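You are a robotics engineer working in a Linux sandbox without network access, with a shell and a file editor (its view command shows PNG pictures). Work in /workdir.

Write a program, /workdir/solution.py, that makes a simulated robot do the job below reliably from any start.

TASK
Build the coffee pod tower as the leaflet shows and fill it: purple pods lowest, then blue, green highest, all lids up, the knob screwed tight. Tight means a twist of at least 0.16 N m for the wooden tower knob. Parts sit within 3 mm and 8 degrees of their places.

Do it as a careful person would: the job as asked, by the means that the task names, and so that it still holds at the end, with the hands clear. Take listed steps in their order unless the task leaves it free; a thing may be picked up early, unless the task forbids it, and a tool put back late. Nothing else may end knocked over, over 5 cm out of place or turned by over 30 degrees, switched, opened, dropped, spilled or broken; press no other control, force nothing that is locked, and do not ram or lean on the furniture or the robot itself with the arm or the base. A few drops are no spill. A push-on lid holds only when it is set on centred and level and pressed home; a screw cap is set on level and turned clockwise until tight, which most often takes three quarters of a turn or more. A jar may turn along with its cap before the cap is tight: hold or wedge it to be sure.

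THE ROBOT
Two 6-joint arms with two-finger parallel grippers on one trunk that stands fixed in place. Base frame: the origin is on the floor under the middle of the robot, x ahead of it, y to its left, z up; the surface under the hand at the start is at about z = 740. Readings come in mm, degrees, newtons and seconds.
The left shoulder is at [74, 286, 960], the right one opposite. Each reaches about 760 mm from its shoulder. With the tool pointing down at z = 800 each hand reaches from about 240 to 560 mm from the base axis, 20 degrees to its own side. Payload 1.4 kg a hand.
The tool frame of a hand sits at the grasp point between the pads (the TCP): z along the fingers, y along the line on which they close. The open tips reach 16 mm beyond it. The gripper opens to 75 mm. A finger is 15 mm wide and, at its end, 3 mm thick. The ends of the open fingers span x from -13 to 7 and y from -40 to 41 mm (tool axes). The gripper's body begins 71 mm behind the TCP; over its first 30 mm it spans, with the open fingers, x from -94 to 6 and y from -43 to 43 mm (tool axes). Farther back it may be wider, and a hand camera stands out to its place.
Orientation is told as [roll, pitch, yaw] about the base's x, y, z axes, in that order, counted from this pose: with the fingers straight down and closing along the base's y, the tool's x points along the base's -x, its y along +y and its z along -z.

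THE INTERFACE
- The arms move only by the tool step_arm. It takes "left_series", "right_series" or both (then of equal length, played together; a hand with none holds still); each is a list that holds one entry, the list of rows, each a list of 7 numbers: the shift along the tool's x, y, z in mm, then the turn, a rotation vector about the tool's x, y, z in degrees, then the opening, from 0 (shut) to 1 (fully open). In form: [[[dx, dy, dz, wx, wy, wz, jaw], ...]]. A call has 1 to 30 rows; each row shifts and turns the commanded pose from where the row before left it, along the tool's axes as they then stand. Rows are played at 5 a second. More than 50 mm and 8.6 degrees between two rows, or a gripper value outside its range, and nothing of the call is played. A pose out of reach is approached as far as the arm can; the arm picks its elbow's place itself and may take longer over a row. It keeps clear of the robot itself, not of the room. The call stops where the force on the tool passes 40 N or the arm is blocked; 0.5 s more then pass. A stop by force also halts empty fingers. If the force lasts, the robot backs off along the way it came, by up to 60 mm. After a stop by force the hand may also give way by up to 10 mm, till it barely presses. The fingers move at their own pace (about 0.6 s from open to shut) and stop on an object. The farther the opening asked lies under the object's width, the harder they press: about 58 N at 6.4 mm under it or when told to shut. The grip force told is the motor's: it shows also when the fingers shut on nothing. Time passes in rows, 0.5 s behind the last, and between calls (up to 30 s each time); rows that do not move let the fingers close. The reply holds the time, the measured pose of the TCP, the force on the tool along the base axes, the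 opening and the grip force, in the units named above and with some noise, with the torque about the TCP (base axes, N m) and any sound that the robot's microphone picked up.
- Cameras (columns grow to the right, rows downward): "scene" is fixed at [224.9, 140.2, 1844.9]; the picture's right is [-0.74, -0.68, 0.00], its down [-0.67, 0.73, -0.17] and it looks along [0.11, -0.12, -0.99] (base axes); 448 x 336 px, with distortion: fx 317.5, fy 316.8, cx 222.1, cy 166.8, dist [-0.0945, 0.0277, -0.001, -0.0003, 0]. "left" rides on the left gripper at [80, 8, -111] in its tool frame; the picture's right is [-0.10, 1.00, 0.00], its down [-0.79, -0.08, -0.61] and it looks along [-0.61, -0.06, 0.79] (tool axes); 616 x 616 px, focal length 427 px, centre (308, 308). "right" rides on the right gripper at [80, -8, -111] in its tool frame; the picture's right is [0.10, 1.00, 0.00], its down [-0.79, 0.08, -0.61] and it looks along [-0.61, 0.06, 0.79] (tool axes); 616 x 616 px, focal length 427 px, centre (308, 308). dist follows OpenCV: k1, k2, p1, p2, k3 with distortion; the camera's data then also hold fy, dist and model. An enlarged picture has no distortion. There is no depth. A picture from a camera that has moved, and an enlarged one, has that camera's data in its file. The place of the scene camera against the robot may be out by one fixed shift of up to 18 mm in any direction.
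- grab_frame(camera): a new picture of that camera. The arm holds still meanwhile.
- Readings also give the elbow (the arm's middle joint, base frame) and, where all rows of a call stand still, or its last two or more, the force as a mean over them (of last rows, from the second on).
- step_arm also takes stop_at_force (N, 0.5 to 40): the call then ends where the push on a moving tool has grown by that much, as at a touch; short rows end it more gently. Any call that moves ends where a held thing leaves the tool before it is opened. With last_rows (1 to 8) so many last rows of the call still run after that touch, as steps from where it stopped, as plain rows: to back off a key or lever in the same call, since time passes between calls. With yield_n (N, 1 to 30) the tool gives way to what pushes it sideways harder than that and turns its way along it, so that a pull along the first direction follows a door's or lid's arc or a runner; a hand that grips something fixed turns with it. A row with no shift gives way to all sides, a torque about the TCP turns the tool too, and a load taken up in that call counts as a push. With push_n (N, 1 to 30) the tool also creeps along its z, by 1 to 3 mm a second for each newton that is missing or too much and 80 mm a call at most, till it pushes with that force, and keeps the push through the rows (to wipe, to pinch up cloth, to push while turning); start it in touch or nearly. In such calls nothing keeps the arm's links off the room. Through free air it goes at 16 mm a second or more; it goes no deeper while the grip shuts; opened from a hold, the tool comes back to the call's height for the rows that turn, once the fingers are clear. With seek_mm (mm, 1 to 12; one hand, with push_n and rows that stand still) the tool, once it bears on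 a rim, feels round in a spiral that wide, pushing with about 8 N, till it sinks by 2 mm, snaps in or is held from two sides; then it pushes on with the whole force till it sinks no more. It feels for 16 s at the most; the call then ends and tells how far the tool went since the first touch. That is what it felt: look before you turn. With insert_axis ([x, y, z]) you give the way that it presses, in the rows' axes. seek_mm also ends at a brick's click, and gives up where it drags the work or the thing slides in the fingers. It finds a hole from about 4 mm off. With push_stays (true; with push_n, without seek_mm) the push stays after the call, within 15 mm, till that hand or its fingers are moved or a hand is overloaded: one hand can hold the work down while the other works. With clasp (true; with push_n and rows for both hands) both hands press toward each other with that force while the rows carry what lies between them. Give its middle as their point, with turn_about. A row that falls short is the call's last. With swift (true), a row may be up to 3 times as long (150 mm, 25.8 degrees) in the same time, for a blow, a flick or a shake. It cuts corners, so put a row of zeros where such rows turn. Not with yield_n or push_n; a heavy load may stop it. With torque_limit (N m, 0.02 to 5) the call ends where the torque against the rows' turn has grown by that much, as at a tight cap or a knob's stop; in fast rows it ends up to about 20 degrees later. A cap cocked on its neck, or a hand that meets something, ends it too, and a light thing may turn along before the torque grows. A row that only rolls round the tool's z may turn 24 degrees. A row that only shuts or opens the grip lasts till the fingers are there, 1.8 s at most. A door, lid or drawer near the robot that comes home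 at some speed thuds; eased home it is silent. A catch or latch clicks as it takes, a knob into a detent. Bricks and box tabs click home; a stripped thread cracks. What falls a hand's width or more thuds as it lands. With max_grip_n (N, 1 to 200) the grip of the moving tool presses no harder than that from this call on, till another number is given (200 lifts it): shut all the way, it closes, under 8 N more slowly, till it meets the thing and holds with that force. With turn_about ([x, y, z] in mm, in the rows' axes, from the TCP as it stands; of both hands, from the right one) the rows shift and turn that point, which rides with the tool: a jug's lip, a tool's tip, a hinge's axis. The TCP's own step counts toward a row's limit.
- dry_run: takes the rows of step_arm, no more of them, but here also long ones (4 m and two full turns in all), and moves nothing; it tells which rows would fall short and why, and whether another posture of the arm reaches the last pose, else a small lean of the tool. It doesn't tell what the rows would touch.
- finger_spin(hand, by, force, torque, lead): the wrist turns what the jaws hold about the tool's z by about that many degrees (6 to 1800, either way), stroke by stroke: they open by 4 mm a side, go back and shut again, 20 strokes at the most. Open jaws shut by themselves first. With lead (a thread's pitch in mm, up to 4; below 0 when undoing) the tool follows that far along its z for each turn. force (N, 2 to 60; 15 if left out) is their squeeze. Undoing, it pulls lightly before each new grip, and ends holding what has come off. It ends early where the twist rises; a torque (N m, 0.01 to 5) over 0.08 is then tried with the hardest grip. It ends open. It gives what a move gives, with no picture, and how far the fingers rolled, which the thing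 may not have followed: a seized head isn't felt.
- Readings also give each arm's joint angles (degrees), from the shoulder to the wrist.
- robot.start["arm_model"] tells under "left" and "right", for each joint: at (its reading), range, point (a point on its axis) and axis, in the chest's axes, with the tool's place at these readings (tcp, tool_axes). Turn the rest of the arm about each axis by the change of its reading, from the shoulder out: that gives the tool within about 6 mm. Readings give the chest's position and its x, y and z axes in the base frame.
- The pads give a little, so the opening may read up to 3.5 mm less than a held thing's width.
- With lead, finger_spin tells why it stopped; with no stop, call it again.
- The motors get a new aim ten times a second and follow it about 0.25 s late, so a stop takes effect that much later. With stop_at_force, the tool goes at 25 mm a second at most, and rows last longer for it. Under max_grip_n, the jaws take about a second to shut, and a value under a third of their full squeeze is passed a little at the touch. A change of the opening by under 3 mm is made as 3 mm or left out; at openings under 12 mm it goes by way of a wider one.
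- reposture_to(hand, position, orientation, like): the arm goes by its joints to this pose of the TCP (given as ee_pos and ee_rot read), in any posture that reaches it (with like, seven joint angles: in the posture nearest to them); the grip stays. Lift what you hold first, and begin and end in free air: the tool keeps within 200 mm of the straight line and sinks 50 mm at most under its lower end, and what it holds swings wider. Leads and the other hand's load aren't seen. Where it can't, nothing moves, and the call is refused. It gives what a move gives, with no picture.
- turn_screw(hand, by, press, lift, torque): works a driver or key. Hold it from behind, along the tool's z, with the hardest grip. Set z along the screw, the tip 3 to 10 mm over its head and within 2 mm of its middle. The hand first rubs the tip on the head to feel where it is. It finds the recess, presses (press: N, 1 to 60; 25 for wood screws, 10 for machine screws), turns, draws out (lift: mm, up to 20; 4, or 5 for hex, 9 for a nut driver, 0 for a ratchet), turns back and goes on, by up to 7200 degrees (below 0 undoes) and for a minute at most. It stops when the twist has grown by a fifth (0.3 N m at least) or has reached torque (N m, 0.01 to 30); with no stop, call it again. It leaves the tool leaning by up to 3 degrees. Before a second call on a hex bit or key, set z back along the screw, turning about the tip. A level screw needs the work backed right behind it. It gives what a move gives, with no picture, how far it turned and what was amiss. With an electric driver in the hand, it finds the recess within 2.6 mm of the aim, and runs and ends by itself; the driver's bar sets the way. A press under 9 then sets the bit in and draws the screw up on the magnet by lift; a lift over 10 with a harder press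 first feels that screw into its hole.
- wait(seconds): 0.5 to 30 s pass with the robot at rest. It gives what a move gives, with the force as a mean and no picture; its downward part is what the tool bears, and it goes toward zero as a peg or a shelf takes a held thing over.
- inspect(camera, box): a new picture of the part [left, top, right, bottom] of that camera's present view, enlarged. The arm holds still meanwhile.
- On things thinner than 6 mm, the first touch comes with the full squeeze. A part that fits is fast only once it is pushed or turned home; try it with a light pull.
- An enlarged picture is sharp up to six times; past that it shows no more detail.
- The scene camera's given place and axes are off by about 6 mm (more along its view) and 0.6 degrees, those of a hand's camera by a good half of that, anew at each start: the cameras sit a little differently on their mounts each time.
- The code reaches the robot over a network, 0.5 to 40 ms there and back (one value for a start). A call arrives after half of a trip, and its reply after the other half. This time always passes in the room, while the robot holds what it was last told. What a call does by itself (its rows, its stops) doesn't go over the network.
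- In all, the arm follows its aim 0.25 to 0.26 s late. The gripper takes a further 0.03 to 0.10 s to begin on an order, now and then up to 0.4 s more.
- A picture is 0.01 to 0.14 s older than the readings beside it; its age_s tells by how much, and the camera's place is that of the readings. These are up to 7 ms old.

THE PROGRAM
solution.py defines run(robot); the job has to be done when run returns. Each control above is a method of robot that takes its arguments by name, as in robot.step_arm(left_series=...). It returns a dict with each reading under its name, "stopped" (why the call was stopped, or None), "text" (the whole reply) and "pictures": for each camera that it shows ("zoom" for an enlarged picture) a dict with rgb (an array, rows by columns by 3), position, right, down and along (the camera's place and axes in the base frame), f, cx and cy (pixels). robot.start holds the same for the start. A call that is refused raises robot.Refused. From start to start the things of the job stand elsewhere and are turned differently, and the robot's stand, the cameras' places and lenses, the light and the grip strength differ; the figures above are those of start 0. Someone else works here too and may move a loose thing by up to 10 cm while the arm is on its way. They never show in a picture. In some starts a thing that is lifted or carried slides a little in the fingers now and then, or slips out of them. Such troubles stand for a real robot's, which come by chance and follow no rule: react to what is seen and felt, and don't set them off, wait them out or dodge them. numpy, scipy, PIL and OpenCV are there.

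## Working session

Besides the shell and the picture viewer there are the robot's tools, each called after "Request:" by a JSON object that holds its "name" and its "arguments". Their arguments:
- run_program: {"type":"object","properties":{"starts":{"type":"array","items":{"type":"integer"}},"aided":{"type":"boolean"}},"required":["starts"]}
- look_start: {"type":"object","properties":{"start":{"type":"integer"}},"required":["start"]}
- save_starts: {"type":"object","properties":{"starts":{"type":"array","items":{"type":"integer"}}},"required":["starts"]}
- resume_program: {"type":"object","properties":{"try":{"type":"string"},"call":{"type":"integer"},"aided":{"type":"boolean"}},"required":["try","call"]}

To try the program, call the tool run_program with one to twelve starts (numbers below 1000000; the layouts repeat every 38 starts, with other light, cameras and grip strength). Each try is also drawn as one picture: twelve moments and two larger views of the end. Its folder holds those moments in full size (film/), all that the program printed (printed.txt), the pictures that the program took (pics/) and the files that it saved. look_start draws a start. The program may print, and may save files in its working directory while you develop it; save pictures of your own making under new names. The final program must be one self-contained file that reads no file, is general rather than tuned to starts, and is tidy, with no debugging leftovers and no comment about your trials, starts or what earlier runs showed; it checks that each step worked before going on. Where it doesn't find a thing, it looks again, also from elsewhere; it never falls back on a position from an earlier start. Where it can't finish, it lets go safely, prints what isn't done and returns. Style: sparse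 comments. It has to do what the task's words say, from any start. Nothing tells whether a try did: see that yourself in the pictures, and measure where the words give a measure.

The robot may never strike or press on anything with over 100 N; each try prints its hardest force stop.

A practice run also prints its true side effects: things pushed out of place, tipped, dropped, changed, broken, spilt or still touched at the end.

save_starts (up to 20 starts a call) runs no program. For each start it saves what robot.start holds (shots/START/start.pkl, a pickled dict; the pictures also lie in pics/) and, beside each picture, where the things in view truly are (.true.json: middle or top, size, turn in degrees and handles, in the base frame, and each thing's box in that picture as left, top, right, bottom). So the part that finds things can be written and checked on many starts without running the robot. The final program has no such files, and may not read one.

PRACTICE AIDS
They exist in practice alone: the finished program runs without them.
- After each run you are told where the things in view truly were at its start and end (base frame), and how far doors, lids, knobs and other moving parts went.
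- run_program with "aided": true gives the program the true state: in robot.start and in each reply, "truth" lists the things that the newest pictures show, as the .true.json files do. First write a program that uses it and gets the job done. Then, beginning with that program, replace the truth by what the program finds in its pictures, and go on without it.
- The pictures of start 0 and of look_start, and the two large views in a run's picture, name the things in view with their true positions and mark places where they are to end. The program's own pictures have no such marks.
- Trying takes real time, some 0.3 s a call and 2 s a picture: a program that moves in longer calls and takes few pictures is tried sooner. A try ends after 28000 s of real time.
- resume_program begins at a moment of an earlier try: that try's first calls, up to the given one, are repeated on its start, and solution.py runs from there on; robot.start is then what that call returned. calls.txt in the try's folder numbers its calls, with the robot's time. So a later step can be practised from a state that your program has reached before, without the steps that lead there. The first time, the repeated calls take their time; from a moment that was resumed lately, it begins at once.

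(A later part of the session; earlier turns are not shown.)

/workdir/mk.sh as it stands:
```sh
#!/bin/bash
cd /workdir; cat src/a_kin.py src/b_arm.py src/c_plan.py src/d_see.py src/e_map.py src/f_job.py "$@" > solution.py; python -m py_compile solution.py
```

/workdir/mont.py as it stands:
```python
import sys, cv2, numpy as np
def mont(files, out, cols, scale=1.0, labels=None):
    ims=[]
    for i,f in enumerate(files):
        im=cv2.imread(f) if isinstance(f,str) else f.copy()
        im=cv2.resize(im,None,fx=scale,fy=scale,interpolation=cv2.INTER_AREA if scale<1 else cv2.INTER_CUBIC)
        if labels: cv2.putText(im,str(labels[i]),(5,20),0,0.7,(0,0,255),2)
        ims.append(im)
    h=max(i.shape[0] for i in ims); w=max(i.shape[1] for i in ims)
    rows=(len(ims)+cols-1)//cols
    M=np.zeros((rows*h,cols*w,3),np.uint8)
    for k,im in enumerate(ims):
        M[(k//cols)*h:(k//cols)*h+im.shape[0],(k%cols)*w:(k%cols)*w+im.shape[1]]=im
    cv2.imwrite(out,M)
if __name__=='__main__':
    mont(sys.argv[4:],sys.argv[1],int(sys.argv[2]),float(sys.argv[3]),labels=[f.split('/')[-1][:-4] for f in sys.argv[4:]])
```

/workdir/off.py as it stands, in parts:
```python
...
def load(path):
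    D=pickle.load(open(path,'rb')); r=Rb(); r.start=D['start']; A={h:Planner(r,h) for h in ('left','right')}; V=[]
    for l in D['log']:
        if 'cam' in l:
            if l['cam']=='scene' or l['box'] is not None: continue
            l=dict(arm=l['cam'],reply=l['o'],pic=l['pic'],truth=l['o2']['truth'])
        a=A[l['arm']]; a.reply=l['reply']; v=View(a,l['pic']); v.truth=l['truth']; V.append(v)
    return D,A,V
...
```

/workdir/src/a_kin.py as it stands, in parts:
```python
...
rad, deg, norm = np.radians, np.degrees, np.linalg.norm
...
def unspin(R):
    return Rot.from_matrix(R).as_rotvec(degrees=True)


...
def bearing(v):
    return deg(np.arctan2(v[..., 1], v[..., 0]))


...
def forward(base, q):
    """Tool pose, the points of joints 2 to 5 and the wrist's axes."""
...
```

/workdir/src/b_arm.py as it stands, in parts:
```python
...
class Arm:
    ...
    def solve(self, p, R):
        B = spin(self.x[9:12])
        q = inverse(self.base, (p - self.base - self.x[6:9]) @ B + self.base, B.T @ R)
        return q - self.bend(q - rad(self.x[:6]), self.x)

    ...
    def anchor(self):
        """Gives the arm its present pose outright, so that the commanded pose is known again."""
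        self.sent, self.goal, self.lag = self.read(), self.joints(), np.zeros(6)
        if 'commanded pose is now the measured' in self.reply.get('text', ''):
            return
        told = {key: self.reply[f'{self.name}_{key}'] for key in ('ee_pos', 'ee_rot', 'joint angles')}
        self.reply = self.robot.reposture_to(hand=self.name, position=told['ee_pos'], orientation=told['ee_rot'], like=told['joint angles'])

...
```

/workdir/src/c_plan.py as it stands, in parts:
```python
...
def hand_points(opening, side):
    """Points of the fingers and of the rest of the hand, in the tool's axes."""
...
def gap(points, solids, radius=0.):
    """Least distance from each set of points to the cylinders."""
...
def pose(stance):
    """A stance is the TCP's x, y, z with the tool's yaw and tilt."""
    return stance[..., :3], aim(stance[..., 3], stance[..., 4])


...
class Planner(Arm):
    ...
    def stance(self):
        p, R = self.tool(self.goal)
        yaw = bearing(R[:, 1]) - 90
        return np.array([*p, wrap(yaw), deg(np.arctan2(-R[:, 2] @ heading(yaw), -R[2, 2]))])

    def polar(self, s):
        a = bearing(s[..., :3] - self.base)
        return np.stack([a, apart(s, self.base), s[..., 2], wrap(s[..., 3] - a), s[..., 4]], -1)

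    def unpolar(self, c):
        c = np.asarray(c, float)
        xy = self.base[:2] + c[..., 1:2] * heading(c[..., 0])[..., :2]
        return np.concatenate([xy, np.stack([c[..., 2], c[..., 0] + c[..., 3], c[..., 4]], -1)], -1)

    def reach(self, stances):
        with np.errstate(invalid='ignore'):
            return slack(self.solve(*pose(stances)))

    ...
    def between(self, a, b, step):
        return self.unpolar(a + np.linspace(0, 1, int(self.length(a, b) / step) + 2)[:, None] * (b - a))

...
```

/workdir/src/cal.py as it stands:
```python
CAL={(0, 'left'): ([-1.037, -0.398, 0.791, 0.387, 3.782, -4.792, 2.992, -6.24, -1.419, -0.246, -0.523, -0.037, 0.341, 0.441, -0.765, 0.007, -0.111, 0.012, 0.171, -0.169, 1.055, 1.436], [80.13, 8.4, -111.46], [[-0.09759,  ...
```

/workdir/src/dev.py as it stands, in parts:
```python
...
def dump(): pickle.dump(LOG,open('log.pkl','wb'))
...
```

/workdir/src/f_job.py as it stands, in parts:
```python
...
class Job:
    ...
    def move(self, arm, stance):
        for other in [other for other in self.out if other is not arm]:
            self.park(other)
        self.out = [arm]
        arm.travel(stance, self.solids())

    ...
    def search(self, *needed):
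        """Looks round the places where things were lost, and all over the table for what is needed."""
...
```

View /workdir/shots/1/pics/000_scene.png

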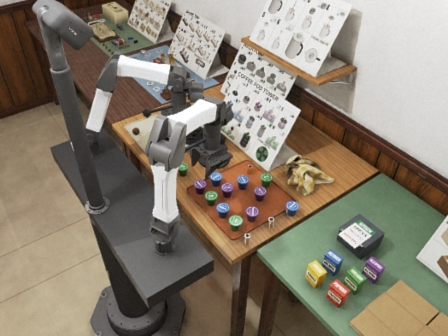

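```bash
cd /workdir && cat > src/e10.py <<'EOF'
import pickle, re
def run(robot):
    job = Job(robot); out = []; rng = np.random.default_rng(1)
    for arm in job.arms: arm.anchor()
    for arm in job.arms:
        job.move(arm, arm.unpolar([-30 * arm.side, 330, 1000, 0, 0]))
        n = 0
        while n < 220:
            y = rng.uniform(-150, 560) * arm.side; z = rng.uniform(760, 1030); tilt = rng.choice([10, 0, -10, -20, -30, -40]); tw = rng.uniform(-110, 110)
            S = np.array([[x, y, z, 0, tilt] for x in np.arange(350, 60, -12.)]); S[:, 3] = bearing(S[:, :3] - arm.base) + tw
            ok = arm.reach(S) > 3
            if ok.sum() < 8: continue
            k0 = ok.argmax(); k1 = k0 + (np.append(ok[k0:], False)).argmin(); S = S[k0:k1]
            if len(S) < 8: continue
            Q = arm.solve(*pose(S)); rows = []; p0, R0 = arm.sent
            via = arm.solve(*pose(arm.between(arm.polar(arm.stance()), arm.polar(S[0]), 400)[1:-1]))
            for q in [*via, *Q]:
                p, R = forward(arm.base, q)[:2]; rows.append([*(R0.T @ (p - p0)).tolist(), *unspin(R0.T @ R).tolist(), 1.]); p0, R0 = p, R
            if len(rows) > 30 or not np.isfinite(rows).all(): continue
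            try: t = robot.dry_run(**{arm.name + '_series': [rows]})['text']
            except robot.Refused as e: t = 'refused ' + str(e)
            n += 1; out.append((arm.name, arm.base, len(via), S, Q, t))
            if n < 6: print(t[:600])
    pickle.dump(out, open('body.pkl', 'wb'))
EOF
./mk.sh src/e10.py
```

```text
(no output)
```

Request:
{"name": "run_program", "arguments": {"starts": [1]}}

```text
start 1: the program ran to its end; ended at 21 s after 446 calls; force stops 0; side effects: none; picture: runs/025_start1/film.png
truly, at the start (base frame, mm): pod tower foot middle [527.0, 85.0, 851.0], turned -94.0 degrees; black tier middle [549.0, 445.0, 755.0], turned -92.0 degrees; purple pod middle [357.0, -59.0, 766.0], turned -90.0 degrees; purple pod middle [436.0, -138.0, 766.0], turned -20.0 degrees; purple pod middle [436.0, -296.0, 766.0], turned 50.0 degrees; purple pod middle [530.0, -230.0, 766.0], turned 82.0 degrees; chrome sleeve middle [593.0, -87.0, 764.0], turned -90.0 degrees; black tier middle [542.0, 273.0, 755.0], turned -92.0 degrees; blue pod middle [357.0, -217.0, 766.0], turned -65.0 degrees; blue pod middle [436.0, -59.0, 766.0], turned 5.0 degrees; blue pod middle [515.0, -138.0, 766.0], turned 75.0 degrees; blue pod middle [583.0, -362.0, 762.0], turned -170.0 degrees; chrome sleeve middle [474.0, -363.0, 760.0], turned -49.0 degrees; black tier middle [370.0, 280.0, 755.0], turned -92.0 degrees; green pod middle [357.0, -138.0, 766.0], turned -40.0 degrees; green pod middle [357.0, -296.0, 766.0], turned 30.0 degrees
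truly, at the end (base frame, mm): pod tower foot middle [527.0, 85.0, 851.0], turned -94.0 degrees; black tier middle [549.0, 445.0, 755.0], turned -92.0 degrees; purple pod middle [357.0, -59.0, 766.0], turned -90.0 degrees; purple pod middle [436.0, -138.0, 766.0], turned -20.0 degrees; purple pod middle [436.0, -296.0, 766.0], turned 50.0 degrees; purple pod middle [530.0, -230.0, 766.0], turned 82.0 degrees; chrome sleeve middle [593.0, -87.0, 764.0], turned -90.0 degrees; black tier middle [542.0, 273.0, 755.0], turned -92.0 degrees; blue pod middle [357.0, -217.0, 766.0], turned -65.0 degrees; blue pod middle [436.0, -59.0, 766.0], turned 5.0 degrees; blue pod middle [515.0, -138.0, 766.0], turned 75.0 degrees; blue pod middle [583.0, -362.0, 762.0], turned -170.0 degrees; chrome sleeve middle [474.0, -363.0, 760.0], turned -49.0 degrees; black tier middle [370.0, 280.0, 755.0], turned -92.0 degrees; green pod middle [357.0, -138.0, 766.0], turned -40.0 degrees; green pod middle [357.0, -296.0, 766.0], turned 30.0 degrees
every row is in reach
left hand would fall short: row 16, 17, 18, 19, 20, 21, 22, 23, 24, 25 (row 16: the arm would meet the robot's body; short by 8.0 mm and 1.0 degrees; no clear posture reaches the last pose from here; it does with the tool turned by [-4.0, -14.0, 0.0] degrees about the base axes)
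every row is in reach
left hand would fall short: row 14, 15, 16, 17, 18, 19, 20, 21, 22, 23, 24, 25 (row 14: the arm would meet the robot's body; short by 12.0 mm and 2.0 degrees; no clear posture reaches the last pose from here)
every row is in reach
right hand would fall short: row 9, 10, 11, 12, 13, 14, 15, 16, 17, 18, 19 (row 9: the arm would meet the robot's body; short by 9.0 mm and 1.0 degrees; no clear posture reaches the last pose from here)
every row is in reach
right hand would fall short: row 15, 16, 17, 18, 19, 20, 21, 22, 23, 24, 25, 26 (row 15: the arm would meet the robot's body; short by 6.0 mm and 1.0 degrees; no clear posture reaches the last pose from here; it does with the tool turned by [29.0, -6.0, -6.0] degrees about the base axes)
right hand would fall short: row 12, 13, 14, 15, 16, 17, 18, 19, 20, 21, 22, 23, 24, 25 (row 12: the arm would meet the robot's body; short by 10.0 mm and 1.0 degrees; no clear posture reaches the last pose from here)
right hand would fall short: row 14, 15, 16, 17, 18, 19, 20, 21, 22, 23, 24, 25 (row 14: the arm would meet the robot's body; short by 7.0 mm and 2.0 degrees; no clear posture reaches the last pose from here)
```

```bash
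cd /workdir && cat > t13.py <<'EOF'
from off import *
import re
D=pickle.load(open('runs/025_start1/body.pkl','rb')); C=Counter(); H=[];F=[]
for name,base,nv,S,Q,t in D:
    m=re.search(r'\(row (\d+): ([^;]*); short by ([\d.]+)',t)
    if not m: C[t[:25]]+=1; F.append((name,base,Q)); continue
    k=int(m[1])-1-nv; C[m[2],k>0]+=1
    if k>0 and 'body' in m[2]:
        f=min(float(m[3])/12,1); H.append((name,base,Q[k]+f*(Q[k-1]-Q[k]),S[k]))
        F.append((name,base,Q[:k]))
print(C)
def parts(name,base,q):
    side=np.sign(base[1]); p,R,J,W=forward(base,q); fing,body=hand_points(75,side)
    cam=body[:,0]>60
    el,kn,wr=J[1],J[2],J[3]
    return dict(fing=(p+fing@R.T,0),body=(p+body[~cam]@R.T,0),cam=(p+body[cam]@R.T,0),wrist=(np.array([wr+W@[x,0,10] for x in (0,30,58)]),42),fore=(np.array([kn+t*(el-kn) for t in np.arange(0,.9,.12)]),42))
def sd(P,lo,hi):
    d=np.maximum(lo-P,P-hi); return norm(np.maximum(d,0),axis=1)+np.minimum(d.max(1),0)
PH=[parts(*h[:3]) for h in H]
def res(x,full=False):
    lo,hi=np.array([-200,-x[1],x[2]]),np.array([x[0],x[1],x[3]]); out=[]
    for p,h in zip(PH,H):
        d={k:sd(P,lo,hi).min()-r for k,(P,r) in p.items()}; d['col']=min(gap(P[None],[(*h[1][:2],80,h[1][2]+30)],r)[0] for k,(P,r) in p.items())
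        out.append(d if full else min(v for k,v in d.items() if k!='col'))
    return out
x=least_squares(res,[160,420,850,900],loss='cauchy',f_scale=5).x; print(x)
for h,d in sorted(zip(H,res(x,True)),key=lambda a:min(v for k,v in a[1].items() if k!='col')):
    k=min((k for k in d if k!='col'),key=d.get); print(h[0],h[3],k,'%.0f'%d[k],'col %.0f'%d['col'])
EOF
OMP_NUM_THREADS=1 python t13.py > /tmp/o.txt; head -2 /tmp/o.txt; tail -n +3 /tmp/o.txt | awk 'NR<=12 || NR%6==0'; tail -25 /tmp/o.txt
```

```text
Counter({("the arm would meet the robot's body", True): 243, 'every row is in reach': 193, ("the arm would meet the robot's body", False): 4})
[160.37 429.97 807.41 866.1 ]
right [ 206.   -148.39  838.56  -29.45  -40.  ] cam -13 col 60
right [254.   -66.45 807.08 -47.96 -30.  ] cam -12 col 60
right [ 230.   -229.32  765.47  -54.21  -10.  ] cam -11 col 41
left [230.   440.21 776.93 -34.33 -30.  ] body -9 col 60
right [ 302.   -116.27  834.02   -7.3   -40.  ] cam -8 col 60
right [ 146.   -488.88  769.07  -33.13  -10.  ] cam -8 col 40
right [266.    45.95 820.77 137.05  10.  ] fing -8 col 60
right [ 194.   -161.21  772.76  -10.2   -10.  ] cam -7 col 47
right [ 146.   -166.69  875.29  -19.51  -40.  ] fing -7 col 7
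right [ 302.   -298.53  815.65  -35.98  -40.  ] cam -7 col 44
right [ 194.   -310.42  877.54  -81.88  -10.  ] fing -6 col -15
left [278.   203.02 808.69  46.76 -40.  ] cam -6 col 60
right [ 122.   -424.23  876.67 -121.96    0.  ] fing -5 col 4
left [302.   390.16 767.15   8.72 -20.  ] cam -4 col 37
right [ 254.   -112.35  795.14  151.18  -10.  ] fing -4 col 60
left [ 254.   -117.35  807.21 -132.85    0.  ] fing -3 col 60
right [ 218.   -455.98  800.53 -131.92  -20.  ] fing -3 col 60
right [ 230.   -191.88  810.22  117.11  -10.  ] fing -2 col 59
right [ 242.   -278.5   789.07  -67.52  -40.  ] cam -2 col 32
right [  86.   -511.24  801.95 -100.56  -20.  ] cam -1 col -9
right [218.     7.86 831.21 147.33 -10.  ] fing -1 col 60
right [194.   112.77 871.36  60.61 -20.  ] fing -1 col 60
right [206.   -73.92 816.1   54.44  10.  ] fing -1 col 60
right [ 230.   -241.47  810.11  -75.41  -10.  ] fing -1 col 30
right [182.   -18.65 861.   -25.17 -40.  ] fing -1 col 60
right [206.    -4.45 848.95  57.34 -10.  ] fing -0 col 60
left [ 206.    -23.21  866.99 -117.91  -20.  ] fing 0 col 60
left [230.   207.7  764.52  75.28   0.  ] body 0 col 39
right [ 206.   -236.4   860.86  -57.5     0.  ] fing 1 col 13
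left [230.   355.33 814.25  88.34 -30.  ] body 1 col 22
right [ 206.   -425.65  797.07   34.29    0.  ] body 1 col 47
right [206.     8.25 868.51  79.06 -20.  ] fing 2 col 60
left [ 266.   -124.92  769.7  -164.24    0.  ] body 2 col 60
left [194.   217.64 794.72 -26.04  10.  ] fing 3 col -9
right [230.   -31.39 773.06  78.86  10.  ] body 3 col 60
right [  62.   -446.75  886.46 -163.3   -20.  ] fing 4 col -6
right [182.   -17.77 864.53  10.84  10.  ] fing 4 col 60
left [170.   -97.15 778.65  -1.01  10.  ] fing 6 col 60
left [194.   329.73 815.05  22.02  10.  ] fing 14 col -22
left [  62.     78.68  906.27 -122.21    0.  ] fing 25 col 60
right [ 206.   -256.33  882.93   20.85    0.  ] fing 30 col -3
left [182.   293.45 917.12 -97.3   10.  ] fing 34 col -19
right [  62.   -172.7   922.27    0.63  -10.  ] fing 39 col -16
right [ 170.   -302.25  929.72   61.92   10.  ] fing 47 col -17
left [194.   278.31 932.83 -24.05 -10.  ] fing 49 col 27
right [ 122.   -378.76  942.8   -63.47    0.  ] fing 60 col 15
left [134.   382.73 950.53 119.99  10.  ] fing 68 col -18
right [ 182.   -438.66  957.15  -44.4   -30.  ] fing 81 col 5
left [  98.    209.31  971.97 -112.26    0.  ] fing 89 col -13
left [110.   457.21 992.55  66.11 -40.  ] fing 110 col 16
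right [ 170.   -242.95  944.31   90.36  -40.  ] fing 61 col -17
right [ 170.   -363.08  945.66 -138.21   10.  ] fing 62 col -17
right [ 170.   -335.86  951.96  -78.13  -20.  ] fing 67 col -16
left [134.   382.73 950.53 119.99  10.  ] fing 68 col -18
right [ 242.   -403.92  901.27  -21.19  -30.  ] fing 69 col -22
right [ 62.    74.72 951.35 188.25   0.  ] fing 72 col 60
left [  62.     76.18  959.38 -118.18    0.  ] fing 78 col 60
left [134.   291.39 963.1   14.29 -10.  ] fing 79 col -16
right [ 206.   -309.87  954.41   17.99  -40.  ] fing 80 col -23
right [ 182.   -438.66  957.15  -44.4   -30.  ] fing 81 col 5
right [ 74.   -76.22 963.05 143.02  10.  ] fing 82 col 60
left [134.   365.68 964.8   86.77  10.  ] fing 83 col -11
right [ 122.   -245.42  967.54   35.27  -10.  ] fing 83 col 1
right [ 122.   -216.99  969.21  116.4   -20.  ] fing 84 col -16
left [  74.     33.04  966.04 -168.65    0.  ] fing 85 col 60
left [  98.    209.31  971.97 -112.26    0.  ] fing 89 col -13
left [ 98.   363.48 977.41  86.83 -10.  ] fing 93 col -16
left [266.   329.69 954.29  24.67 -40.  ] cam 100 col -17
right [122.    14.33 982.26  -8.42 -40.  ] fing 101 col 60
left [  98.   -112.06  986.5   -31.54  -40.  ] fing 106 col 60
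left [  62.     14.65  987.13 -113.74    0.  ] fing 107 col 60
left [110.   457.21 992.55  66.11 -40.  ] fing 110 col 16
left [  74.     -1.41 1004.35 -130.53  -10.  ] fing 123 col 60
left [  86.     47.27 1006.42 -127.27    0.  ] fing 125 col 60
right [  74.     -5.24 1007.56  170.04    0.  ] fing 127 col 60
```

```bash
cd /workdir && ls && wc -l src/*.py && cat mk.sh && cat src/a_kin.py src/b_arm.py
```

```text
X0.pkl
X7.pkl
__pycache__
an1.py
an2.py
an3.py
an4.py
an5.py
ba0left.pkl
ba0right.pkl
ba7left.pkl
ba7right.pkl
base.py
cand.pkl
fit0.pkl
fit7.pkl
grip_views.pkl
k2.py
kin.py
mk.sh
mont.py
o0.txt
o7.txt
off.py
pics
prof
recal.py
res.py
runs
shots
solution.py
src
start0
t.py
t10.py
t11.py
t12.py
t13.py
t2.py
t3.py
t4.py
t5.py
t6.py
t7.py
t8.py
t9.py
view
vis.py
vw.py
    98 src/a_kin.py
   166 src/b_arm.py
   232 src/c_plan.py
     1 src/cal.py
   329 src/d_see.py
   102 src/dbg.py
    37 src/dev.py
    24 src/e1.py
    24 src/e10.py
    24 src/e2.py
    51 src/e3.py
    51 src/e3b.py
    24 src/e4.py
    14 src/e5.py
    37 src/e6.py
    33 src/e7.py
    34 src/e8.py
    45 src/e9.py
   221 src/e_map.py
   664 src/f_job.py
     4 src/state.py
  2215 total
#!/bin/bash
cd /workdir; cat src/a_kin.py src/b_arm.py src/c_plan.py src/d_see.py src/e_map.py src/f_job.py "$@" > solution.py; python -m py_compile solution.py
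from collections import Counter, namedtuple
from itertools import cycle

import cv2
import numpy as np
from scipy.optimize import least_squares
from scipy.sparse.csgraph import dijkstra
from scipy.spatial.transform import Rotation as Rot

rad, deg, norm = np.radians, np.degrees, np.linalg.norm
UP = np.array([0., 0., 1.])
DOWN = np.diag([-1., 1., -1.])
LOW, HIGH = rad([-140, -88, -60, -178, -88, -118]), rad([140, 118, 85, -2, 88, 118])
UPPER, FORE, BEND, LINK = 264., np.hypot(245, 60), np.arctan2(245, 60), 74.
HAND = np.array([-44., 0., -166.3])


def turn(axis, angle):
    angle = np.asarray(angle, float)
    i, j = (axis + 1) % 3, (axis + 2) % 3
    R = np.zeros(angle.shape + (3, 3))
    R[..., axis, axis] = 1
    R[..., i, i] = R[..., j, j] = np.cos(angle)
    R[..., j, i] = np.sin(angle)
    R[..., i, j] = -np.sin(angle)
    return R


def spin(vector):
    return Rot.from_rotvec(vector, degrees=True).as_matrix()


def unspin(R):
    return Rot.from_matrix(R).as_rotvec(degrees=True)


def aim(yaw, tilt=0.):
    """Tool axes with a level closing line; a negative tilt points the fingers outward."""
    return turn(2, rad(yaw)) @ turn(1, rad(tilt)) @ DOWN


def heading(angle):
    angle = rad(angle)[..., None]
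    return np.cos(angle) * [1, 0, 0] + np.sin(angle) * [0, 1, 0]


def bearing(v):
    return deg(np.arctan2(v[..., 1], v[..., 0]))


def wrap(angle, period=360.):
    return (angle + period / 2) % period - period / 2


def at(p, z):
    return np.array([p[0], p[1], z], float)


def apart(a, b):
    return norm(np.asarray(a)[..., :2] - np.asarray(b)[..., :2], axis=-1)


def forward(base, q):
    """Tool pose, the points of joints 2 to 5 and the wrist's axes."""
    a, b, c, d, e, g = np.moveaxis(q, -1, 0)
    out = heading(deg(a))

    def lean(t):
        return np.sin(t)[..., None] * out + np.cos(t)[..., None] * UP

    shoulder = base + 20 * out
    elbow = shoulder + UPPER * lean(b)
    knuckle = elbow + FORE * lean(b + c + BEND)
    wrist = knuckle - LINK * lean(b + c + d)
    W = turn(2, a) @ turn(1, b + c + d) @ turn(0, e)
    R = W @ turn(2, g)
    return wrist + R @ HAND, R @ DOWN, np.stack([shoulder, elbow, knuckle, wrist], -2), W


def inverse(base, p, R):
    R = R @ DOWN
    w = p - R @ HAND - base
    a = np.arctan2(w[..., 1], w[..., 0])
    M = turn(2, -a) @ R
    s = np.arctan2(M[..., 0, 2], M[..., 2, 2])
    e = -np.arcsin(np.clip(M[..., 1, 2], -1, 1))
    g = np.arctan2(M[..., 1, 0], M[..., 1, 1])
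    r = np.hypot(w[..., 0], w[..., 1]) - 20 + LINK * np.sin(s)
    z = w[..., 2] + LINK * np.cos(s)
    with np.errstate(invalid='ignore'):
        k = np.arccos((r * r + z * z - UPPER ** 2 - FORE ** 2) / (2 * UPPER * FORE))
    b = np.arctan2(r, z) - np.arctan2(FORE * np.sin(k), UPPER + FORE * np.cos(k))
    return np.stack([a, b, k - BEND, s - b - k + BEND, e, g], -1)


def slack(q):
    """Degrees left to the nearest joint limit."""
    return np.nan_to_num(deg(np.minimum(q - LOW, HIGH - q)).min(-1), nan=-99.)


class Trouble(Exception):
    pass


class Arm:
    # Joint offsets, base shift, base tilt, camera shift, camera turn, sag of joints 2 to 5.
    PRIOR = np.array([0] * 6 + [3.5, 0, -2, 0, -1, 0] + [0] * 6 + [.16, -.18, 1.15, 1.4])
    SPREAD = np.array([1.5, 1.5, 1.5, 1.5, 4, 4, 4, 5, 4, .5, .8, .3, 3, 3, 3, .4, .4, .4, .1, .1, .25, .4])

    def __init__(self, robot, name):
        self.robot, self.name, self.reply = robot, name, robot.start
        points = robot.start['arm_model'][name]['point']
        self.base = np.array(robot.start['chest position']) + [points[0][0], points[0][1], points[1][2]]
        self.side = np.sign(self.base[1])
        self.x = self.PRIOR.copy()
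        self.sent = self.read()
        self.goal = self.joints()
        picture, (p, R) = robot.start['pictures'][name], self.sent
        axes = np.array([picture[key] for key in ('right', 'down', 'along')]).T
        self.mount = R.T @ (picture['position'] - p), spin(unspin(R.T @ axes))
        self.jaw = 1.
        self.lag = np.zeros(6)
        self.load = None
        self.fitted = False

    def read(self):
        R = Rot.from_euler('xyz', self.reply[self.name + '_ee_rot'], degrees=True).as_matrix() @ DOWN
        return np.array(self.reply[self.name + '_ee_pos'], float), R

    def joints(self):
        return inverse(self.base, *self.read())

    def opening(self):
        return self.reply[self.name + '_opening']

    def force(self):
        return np.array(self.reply[self.name + '_force'])

    def bend(self, q, x):
        """True minus read joint angles."""
        p, R, points, W = forward(self.base, q + rad(x[:6]))
        lever = (p + R @ [-35, 0, -120])[..., None, :] - points
        pitch = heading(deg(q[..., 0]) + 90)
        axes = np.stack([pitch, pitch, pitch, W[..., 0]], -2)
        moment = (np.cross(lever, -UP) * axes).sum(-1) / 100
        extra = np.zeros(q.shape)
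        extra[..., 1:5] = moment * x[18:22]
        return rad(x[:6] + extra)

    def tool(self, q=None, x=None):
        """Where the tool truly is at the read joint angles q."""
        q = self.joints() if q is None else q
        x = self.x if x is None else x
        p, R = forward(self.base, q + self.bend(q, x))[:2]
        B = spin(x[9:12])
        return (p - self.base) @ B.T + self.base + x[6:9], B @ R

    def solve(self, p, R):
        B = spin(self.x[9:12])
        q = inverse(self.base, (p - self.base - self.x[6:9]) @ B + self.base, B.T @ R)
        return q - self.bend(q - rad(self.x[:6]), self.x)

    def lens(self, x=None):
        """The camera's place and axes in the tool's frame."""
        x = self.x if x is None else x
        return self.mount[0] + x[12:15], spin(x[15:18]) @ self.mount[1]

    def eye(self, q=None, x=None):
        (p, R), (shift, axes) = self.tool(q, x), self.lens(x)
        return p + R @ shift, R @ axes

    def play(self, path, rest=0, **options):
        """Sends the arm through the joint angles in path."""
        rows, (p0, R0) = [], self.sent
        for q in path:
            if slack(q) < 0:
                raise Trouble('a pose is out of reach')
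            p, R = forward(self.base, q + self.lag)[:2]
            shift, twist = p - p0, unspin(R0.T @ R)
            n = int(max(norm(shift) / 48, norm(twist) / 8.4)) + 1
            for k in range(n):
                rows.append([*((R0 @ spin(twist * k / n)).T @ shift / n).tolist(), *(twist / n).tolist(), self.jaw])
            p0, R0 = p, R
        rows += [[0.] * 6 + [self.jaw]] * rest
        for k in range(0, len(rows), 30):
            self.reply = self.robot.step_arm(**{self.name + '_series': [rows[k:k + 30]]}, **options)
            why = self.reply['stopped'] or ('out of reach' in self.reply['text'] and 'out of reach')
            if why:
                self.anchor()
                raise Trouble(why)
        self.sent = p0, R0
        if len(path):
            self.goal = path[-1]

    def anchor(self):
        """Gives the arm its present pose outright, so that the commanded pose is known again."""
        self.sent, self.goal, self.lag = self.read(), self.joints(), np.zeros(6)
        if 'commanded pose is now the measured' in self.reply.get('text', ''):
            return
        told = {key: self.reply[f'{self.name}_{key}'] for key in ('ee_pos', 'ee_rot', 'joint angles')}
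        self.reply = self.robot.reposture_to(hand=self.name, position=told['ee_pos'], orientation=told['ee_rot'], like=told['joint angles'])

    def go(self, p, R, step=25.):
        p0, R0 = self.tool(self.goal)
        twist = unspin(R0.T @ R)
        t = np.linspace(0, 1, int(max(norm(p - p0) / step, norm(twist) / (step / 4))) + 2)[1:, None]
        self.play(self.solve(p0 + t * (p - p0), R0 @ spin(t * twist)))

    def steer(self, p, R, gain=.55):
        """Works off part of what friction and weight leave between this pose and the readings."""
        self.lag = self.lag + gain * np.nan_to_num(self.solve(p, R) - self.joints())

    def trim(self, within=.5, height=False, tries=6):
        p, R = self.tool(self.goal)
        for _ in range(tries):
            now, axes = self.tool()
            wanted = p if height else at(p, now[2])
            if norm(wanted - now) < within and norm(unspin(R.T @ axes)) < 1.3 * within:
                break
            self.steer(wanted, R)
            self.play([self.goal])

    def sink(self, p, R, longest=20., push=7.):
        """Lowers the tool down the vertical through p till it is there or held up; returns the height left."""
        z, now, pushed = self.tool(self.goal)[0][2], self.tool()[0], 0.
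        while now[2] - p[2] > .8 and pushed < push:
            step = np.clip((now[2] - p[2]) / 2.5, 2.5, longest)
            self.steer(at(p, now[2]), R, .5 if pushed < 2 else .1)
            z -= step
            self.go(at(p, z), R, 8)
            before, now = now, self.tool()[0]
            pushed = max(pushed + .82 * step - (before - now)[2], 0)
        if pushed > 2:
            self.go(at(p, z + pushed), R)
        return now[2] - p[2]

    def slide(self, z, longest):
        """Lowers a threaded load, giving way to what pushes it sideways; returns the height left."""
        (p, R), now, pushed = self.tool(self.goal), self.tool()[0], 0.
        while now[2] - z > .8 and pushed < 6:
            force = self.force()
            side = norm(force[:2])
            if side > 3.5 or force[2] > 4:
                step = 1.5
                p = p + at(force, 0) / max(2.8, side / 1.2)
            else:
                step = np.clip((now[2] - z) / 2.5, 2.5, longest if pushed < 2 else 2.5)
                self.steer(at(p, now[2]), R, .3)
            p = p - step * UP
            self.go(p, R, 8)
            before, now = now, self.tool()[0]
            pushed = max(pushed + .82 * step - (before - now)[2], 0)
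        if pushed > 2:
            self.go(p + pushed * UP, R)
        return now[2] - z

    def grip(self, width, force=None):
        self.jaw = float(np.clip(width / 75., 0, 1))
        for _ in range(4):
            before = self.opening()
            self.play([], rest=2, **({} if force is None else {'max_grip_n': force}))
            if abs(self.opening() - before) < .4 or abs(self.opening() - width) < 2:
                break
        return self.opening()
```

```bash
cd /workdir && cat src/c_plan.py
```

```text
TABLE = 740.
# Outlines as (radius, height) from the bottom up.
SHAPE = {
    'pod': [(18, 0), (20.3, 22), (25.5, 45)],
    'sleeve': [(10, 0), (10, 20), (10, 40)],
    'washer': [(13, 0), (13, 8)],
    'knob': [(11, 0), (15.6, 11), (16.75, 13.8), (17.25, 23), (13.75, 30)],
    'tier': [(74, 0), (74, 13), (11.2, 22)],
    'foot': [(74, 0), (74, 10), (13, 16), (7, 205), (3, 222)],
}


class Thing:
    def __init__(self, kind, p, R=np.eye(3), colour=None):
        self.kind, self.p, self.R, self.colour = kind, np.array(p, float), R, colour
        self.height = SHAPE[kind][-1][1]
        self.radius = max(r for r, _ in SHAPE[kind])

    def __str__(self):
        return f'{self.colour} {self.kind}' if self.colour else self.kind

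    def moved(self, p, R=None):
        return Thing(self.kind, p, self.R if R is None else R, self.colour)

    def seen_from(self, p, R):
        return self.moved(R.T @ (self.p - p), R.T @ self.R)

    def set_in(self, p, R):
        return self.moved(p + R @ self.p, R @ self.R)

    def take_pose(self, other):
        self.p, self.R = other.p, other.R

    def same(self, other):
        return self.kind == other.kind and norm(self.p - other.p) < max(.7 * self.radius, 14)

    def lean(self):
        return deg(np.arccos(np.clip(self.R[2, 2], -1, 1)))

    def point(self, h):
        return self.p + h * self.R[:, 2]

    def skin(self):
        rings = [r * heading(np.linspace(0, 360, int(r / 2) + 6, endpoint=False)) + h * UP for r, h in SHAPE[self.kind]]
        return self.p + np.concatenate(rings) @ self.R.T

    def solids(self):
        """Upright cylinders (x, y, radius, top) that hold the thing."""
        if self.lean() < 12:
            return [(*self.p[:2], r, self.p[2] + h) for r, h in SHAPE[self.kind][1:]]
        middle, skin = self.point(self.height / 2), self.skin()
        return [(*middle[:2], apart(skin, middle).max(), skin[:, 2].max())]


def block(*spans, step=9.):
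    """Points over the faces of a box."""
    sides = [np.linspace(a, b, int((b - a) / step) + 2) for a, b in spans]
    points = np.stack(np.meshgrid(*sides, indexing='ij'), -1)
    outer = np.ones(points.shape[:3], bool)
    outer[1:-1, 1:-1, 1:-1] = False
    return points[outer]


def hand_points(opening, side):
    """Points of the fingers and of the rest of the hand, in the tool's axes."""
    fingers = []
    for z in np.linspace(16, -60, 10):
        back = np.interp(z, [-52, -38, 16], [-95, -60, -5])
        thick = np.interp(z, [-50, 16], [27, 3])
        for x in np.linspace(back, 7, int((7 - back) / 9) + 2):
            fingers += [(x, s * (opening / 2 + y), z) for s in (-1, 1) for y in (0, thick)]
    wide = max(46, opening / 2 + 28)
    body = [block((-95, 8), (-wide, wide), (-86, -64), step=11), block((-95, -16), (-28, 28), (-150, -100), step=22),
            block((8, 70), (4 * side - 8, 4 * side + 8), (-126, -118), step=11),
            block((69, 103), (8 * side - 15, 8 * side + 15), (-138, -104), step=11)]
    return np.array(fingers), np.concatenate(body)


def gap(points, solids, radius=0.):
    """Least distance from each set of points to the cylinders."""
    points = points.astype(np.float32)
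    least = np.full(points.shape[:-2], 60.)
    low, high = points.reshape(-1, 3).min(0) - 60 - radius, points.reshape(-1, 3).max(0) + 60 + radius
    for x, y, r, top in np.float32(solids):
        if top > low[2] and low[0] - r < x < high[0] + r and low[1] - r < y < high[1] + r:
            out, over = np.hypot(points[..., 0] - x, points[..., 1] - y) - r, points[..., 2] - top
            d = np.where((out > 0) & (over > 0), np.hypot(out, over), np.maximum(out, over))
            least = np.minimum(least, d.min(-1) - radius)
    return least


def pose(stance):
    """A stance is the TCP's x, y, z with the tool's yaw and tilt."""
    return stance[..., :3], aim(stance[..., 3], stance[..., 4])


def stances(p, point, yaw, tilt):
    """Stances that bring this point of the tool to p."""
    yaw, tilt = np.broadcast_arrays(np.array(yaw, float), np.array(tilt, float))
    tcp = p - (aim(yaw, tilt) @ np.array(point, float)[..., None])[..., 0]
    return np.concatenate([tcp, yaw[..., None], tilt[..., None]], -1)


def lifted(stance, dz):
    return stance + np.array([0, 0, dz, 0, 0])


class Planner(Arm):
    rear = np.inf

    def __init__(self, robot, name):
        super().__init__(robot, name)
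        self.shunned = []

    def stance(self):
        p, R = self.tool(self.goal)
        yaw = bearing(R[:, 1]) - 90
        return np.array([*p, wrap(yaw), deg(np.arctan2(-R[:, 2] @ heading(yaw), -R[2, 2]))])

    def polar(self, s):
        a = bearing(s[..., :3] - self.base)
        return np.stack([a, apart(s, self.base), s[..., 2], wrap(s[..., 3] - a), s[..., 4]], -1)

    def unpolar(self, c):
        c = np.asarray(c, float)
        xy = self.base[:2] + c[..., 1:2] * heading(c[..., 0])[..., :2]
        return np.concatenate([xy, np.stack([c[..., 2], c[..., 0] + c[..., 3], c[..., 4]], -1)], -1)

    def reach(self, stances):
        with np.errstate(invalid='ignore'):
            return slack(self.solve(*pose(stances)))

    def room(self, stances, solids, opening, moving=False):
        """Clearance of the arm at each stance; on the move also of the load, and from low things that may have been moved."""
        p, R = pose(stances)
        fingers, body = hand_points(opening, self.side)
        if moving and self.load:
            fingers = np.concatenate([fingers, self.load.skin()])
        points = p[..., None, :] + np.concatenate([fingers, body]) @ np.swapaxes(R, -1, -2)
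        _, _, joints, W = forward(self.base, np.nan_to_num(inverse(self.base, p, R)))
        elbow, knuckle, wrist = (joints[..., k, :] for k in (1, 2, 3))
        links = [wrist + W @ [x, 0, 10] for x in (0, 30, 58)] + [knuckle + t * (elbow - knuckle) for t in np.arange(0, .9, .12)]
        ground = points[..., 0 if moving else len(fingers):, 2].min(-1) - TABLE - (38 if moving else 14)
        leaflet = (self.rear + .6 * (points[..., 2] - TABLE) - points[..., 0]).min(-1)
        column = [(*self.base[:2], 80, self.base[2] + 30)]
        return np.min([gap(points, list(solids) + column), gap(np.stack(links, -2), solids, 42.), ground, leaflet], 0)

    def rate(self, options, solids, opening, rise, extra=0.):
        """Cost and index of the best of these stances from which the hand can go straight up by rise."""
        cost = np.full(len(options), np.inf)
        reach = np.minimum(self.reach(options), self.reach(lifted(options, rise)))
        good = reach > 4
        if good.any():
            room = np.min([self.room(lifted(options[good], dz), solids, opening) for dz in np.linspace(0, rise, 3)], 0)
            cost[good] = np.where(room > 3, 20 / np.clip(room, 3, 20), np.inf) + 15 / np.minimum(reach[good], 25)
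            _, radius, _, twist, tilt = self.polar(options).T
            cost += extra + np.square((radius - 360) / 150) + np.square(twist / 80) + np.abs(tilt + 10) / 60
            for stance, penalty in self.shunned:
                cost[(apart(options, stance) < 15) & (np.abs(wrap(options[:, 3] - stance[3])) < 25)] += penalty
        return cost.min(), cost.argmin()

    def viewpoint(self, p, solids, twist=0., tilt=0., distance=190.):
        """A free stance from which the camera sees p, as near as may be to the wishes."""
        twists, tilts, distances = (part.ravel() for part in np.meshgrid(np.arange(-120, 121, 15), np.arange(-40, 21, 10), (170, 200, 240, 290, 350, 420)))
        points = self.lens()[0] + distances[:, None] * [-.34, 0, .94]
        options = stances(p, points, bearing(p - self.base) + twists, tilts)
        order = np.argsort(np.abs(twists - twist) / 30 + np.abs(tilts - tilt) / 10 + np.abs(distances - distance) / 40)
        options = options[order][self.reach(options[order]) > 6]
        for k in range(0, len(options), 25):
            for stance in options[k:k + 25][self.room(options[k:k + 25], solids, self.opening(), True) > 22]:
                return stance
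        raise Trouble('no place to look from')

    def length(self, a, b):
        d = a - b
        return norm(np.stack([rad(d[..., 0]) * (a[..., 1] + b[..., 1]) / 2, d[..., 1], d[..., 2], 3 * d[..., 3], 4 * d[..., 4]], -1), axis=-1)

    def between(self, a, b, step):
        return self.unpolar(a + np.linspace(0, 1, int(self.length(a, b) / step) + 2)[:, None] * (b - a))

    def route(self, start, end, solids):
        """Polar corner points of a short, clear way between two stances."""
        opening = max(self.opening(), 75 * self.jaw)
        ends = np.array([start, end])
        a, b = self.polar(ends)
        near, tight = self.room(ends, solids, opening, True), min(1.5, self.reach(ends).min() - .3)

        def clear(stances):
            need = np.minimum(margin, (near - 1.5 + .2 * norm(stances[:, None, :3] - ends[:, :3], axis=-1)).min(1))
            return (self.reach(stances) > tight) & (self.room(stances, solids, opening, True) > need)

        def free(one, other):
            return all(clear(self.between(one, other, step)).all() for step in (45, 8))

        rungs = [(r, z, keep) for z in (max(a[2], b[2]) + 10, 930, 1000, 1030) for r, keep in ((900, 1), (390, 1), (290, .3))]
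        ladder = [[c[0], min(c[1], r), max(c[2], z), c[3] * keep, c[4] * keep] for c in (a, b) for r, z, keep in rungs]
        rng = np.random.default_rng(0)
        t = rng.choice([0, 0, .25, .5, .75, 1, 1], (200, 1))
        vias = a + t * (b - a) + rng.uniform([-20, -200, -30, -40, -25], [20, 50, 220, 40, 10], (200, 5)) * rng.uniform(.2, 1, (200, 1))
        for margin, count, rounds in ((16, 0, 300), (16, 100, 900), (9, 200, 1500)):
            if free(a, b):
                return [a, b]
            nodes = np.unique(np.concatenate([ladder, vias[:count]]), axis=0)
            nodes = np.concatenate([[a, b], nodes[clear(self.unpolar(nodes))]])
            cost, checked = self.length(nodes[:, None], nodes[None]) + 50, set()
            for _ in range(rounds):
                total, before = dijkstra(cost, indices=0, return_predecessors=True)
                if np.isinf(total[1]):
                    break
                way = [1]
                while way[0] != 0:
                    way.insert(0, before[way[0]])
                for i, j in sorted(zip(way, way[1:]), key=min):
                    if (i, j) not in checked and not free(nodes[i], nodes[j]):
                        cost[i, j] = cost[j, i] = np.inf
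                        break
                    checked.add((i, j))
                else:
                    return nodes[way]
        self.shunned.append((end, np.inf))
        raise Trouble('there is no clear way')

    def travel(self, stance, solids, step=32.):
        way = self.route(self.stance(), stance, solids)
        path = []
        for a, b in zip(way, way[1:]):
            q = self.solve(*pose(self.between(a, b, step)[1:]))
            path += [*q, q[-1]]
        self.lag = np.zeros(6)
        self.play(path)
```

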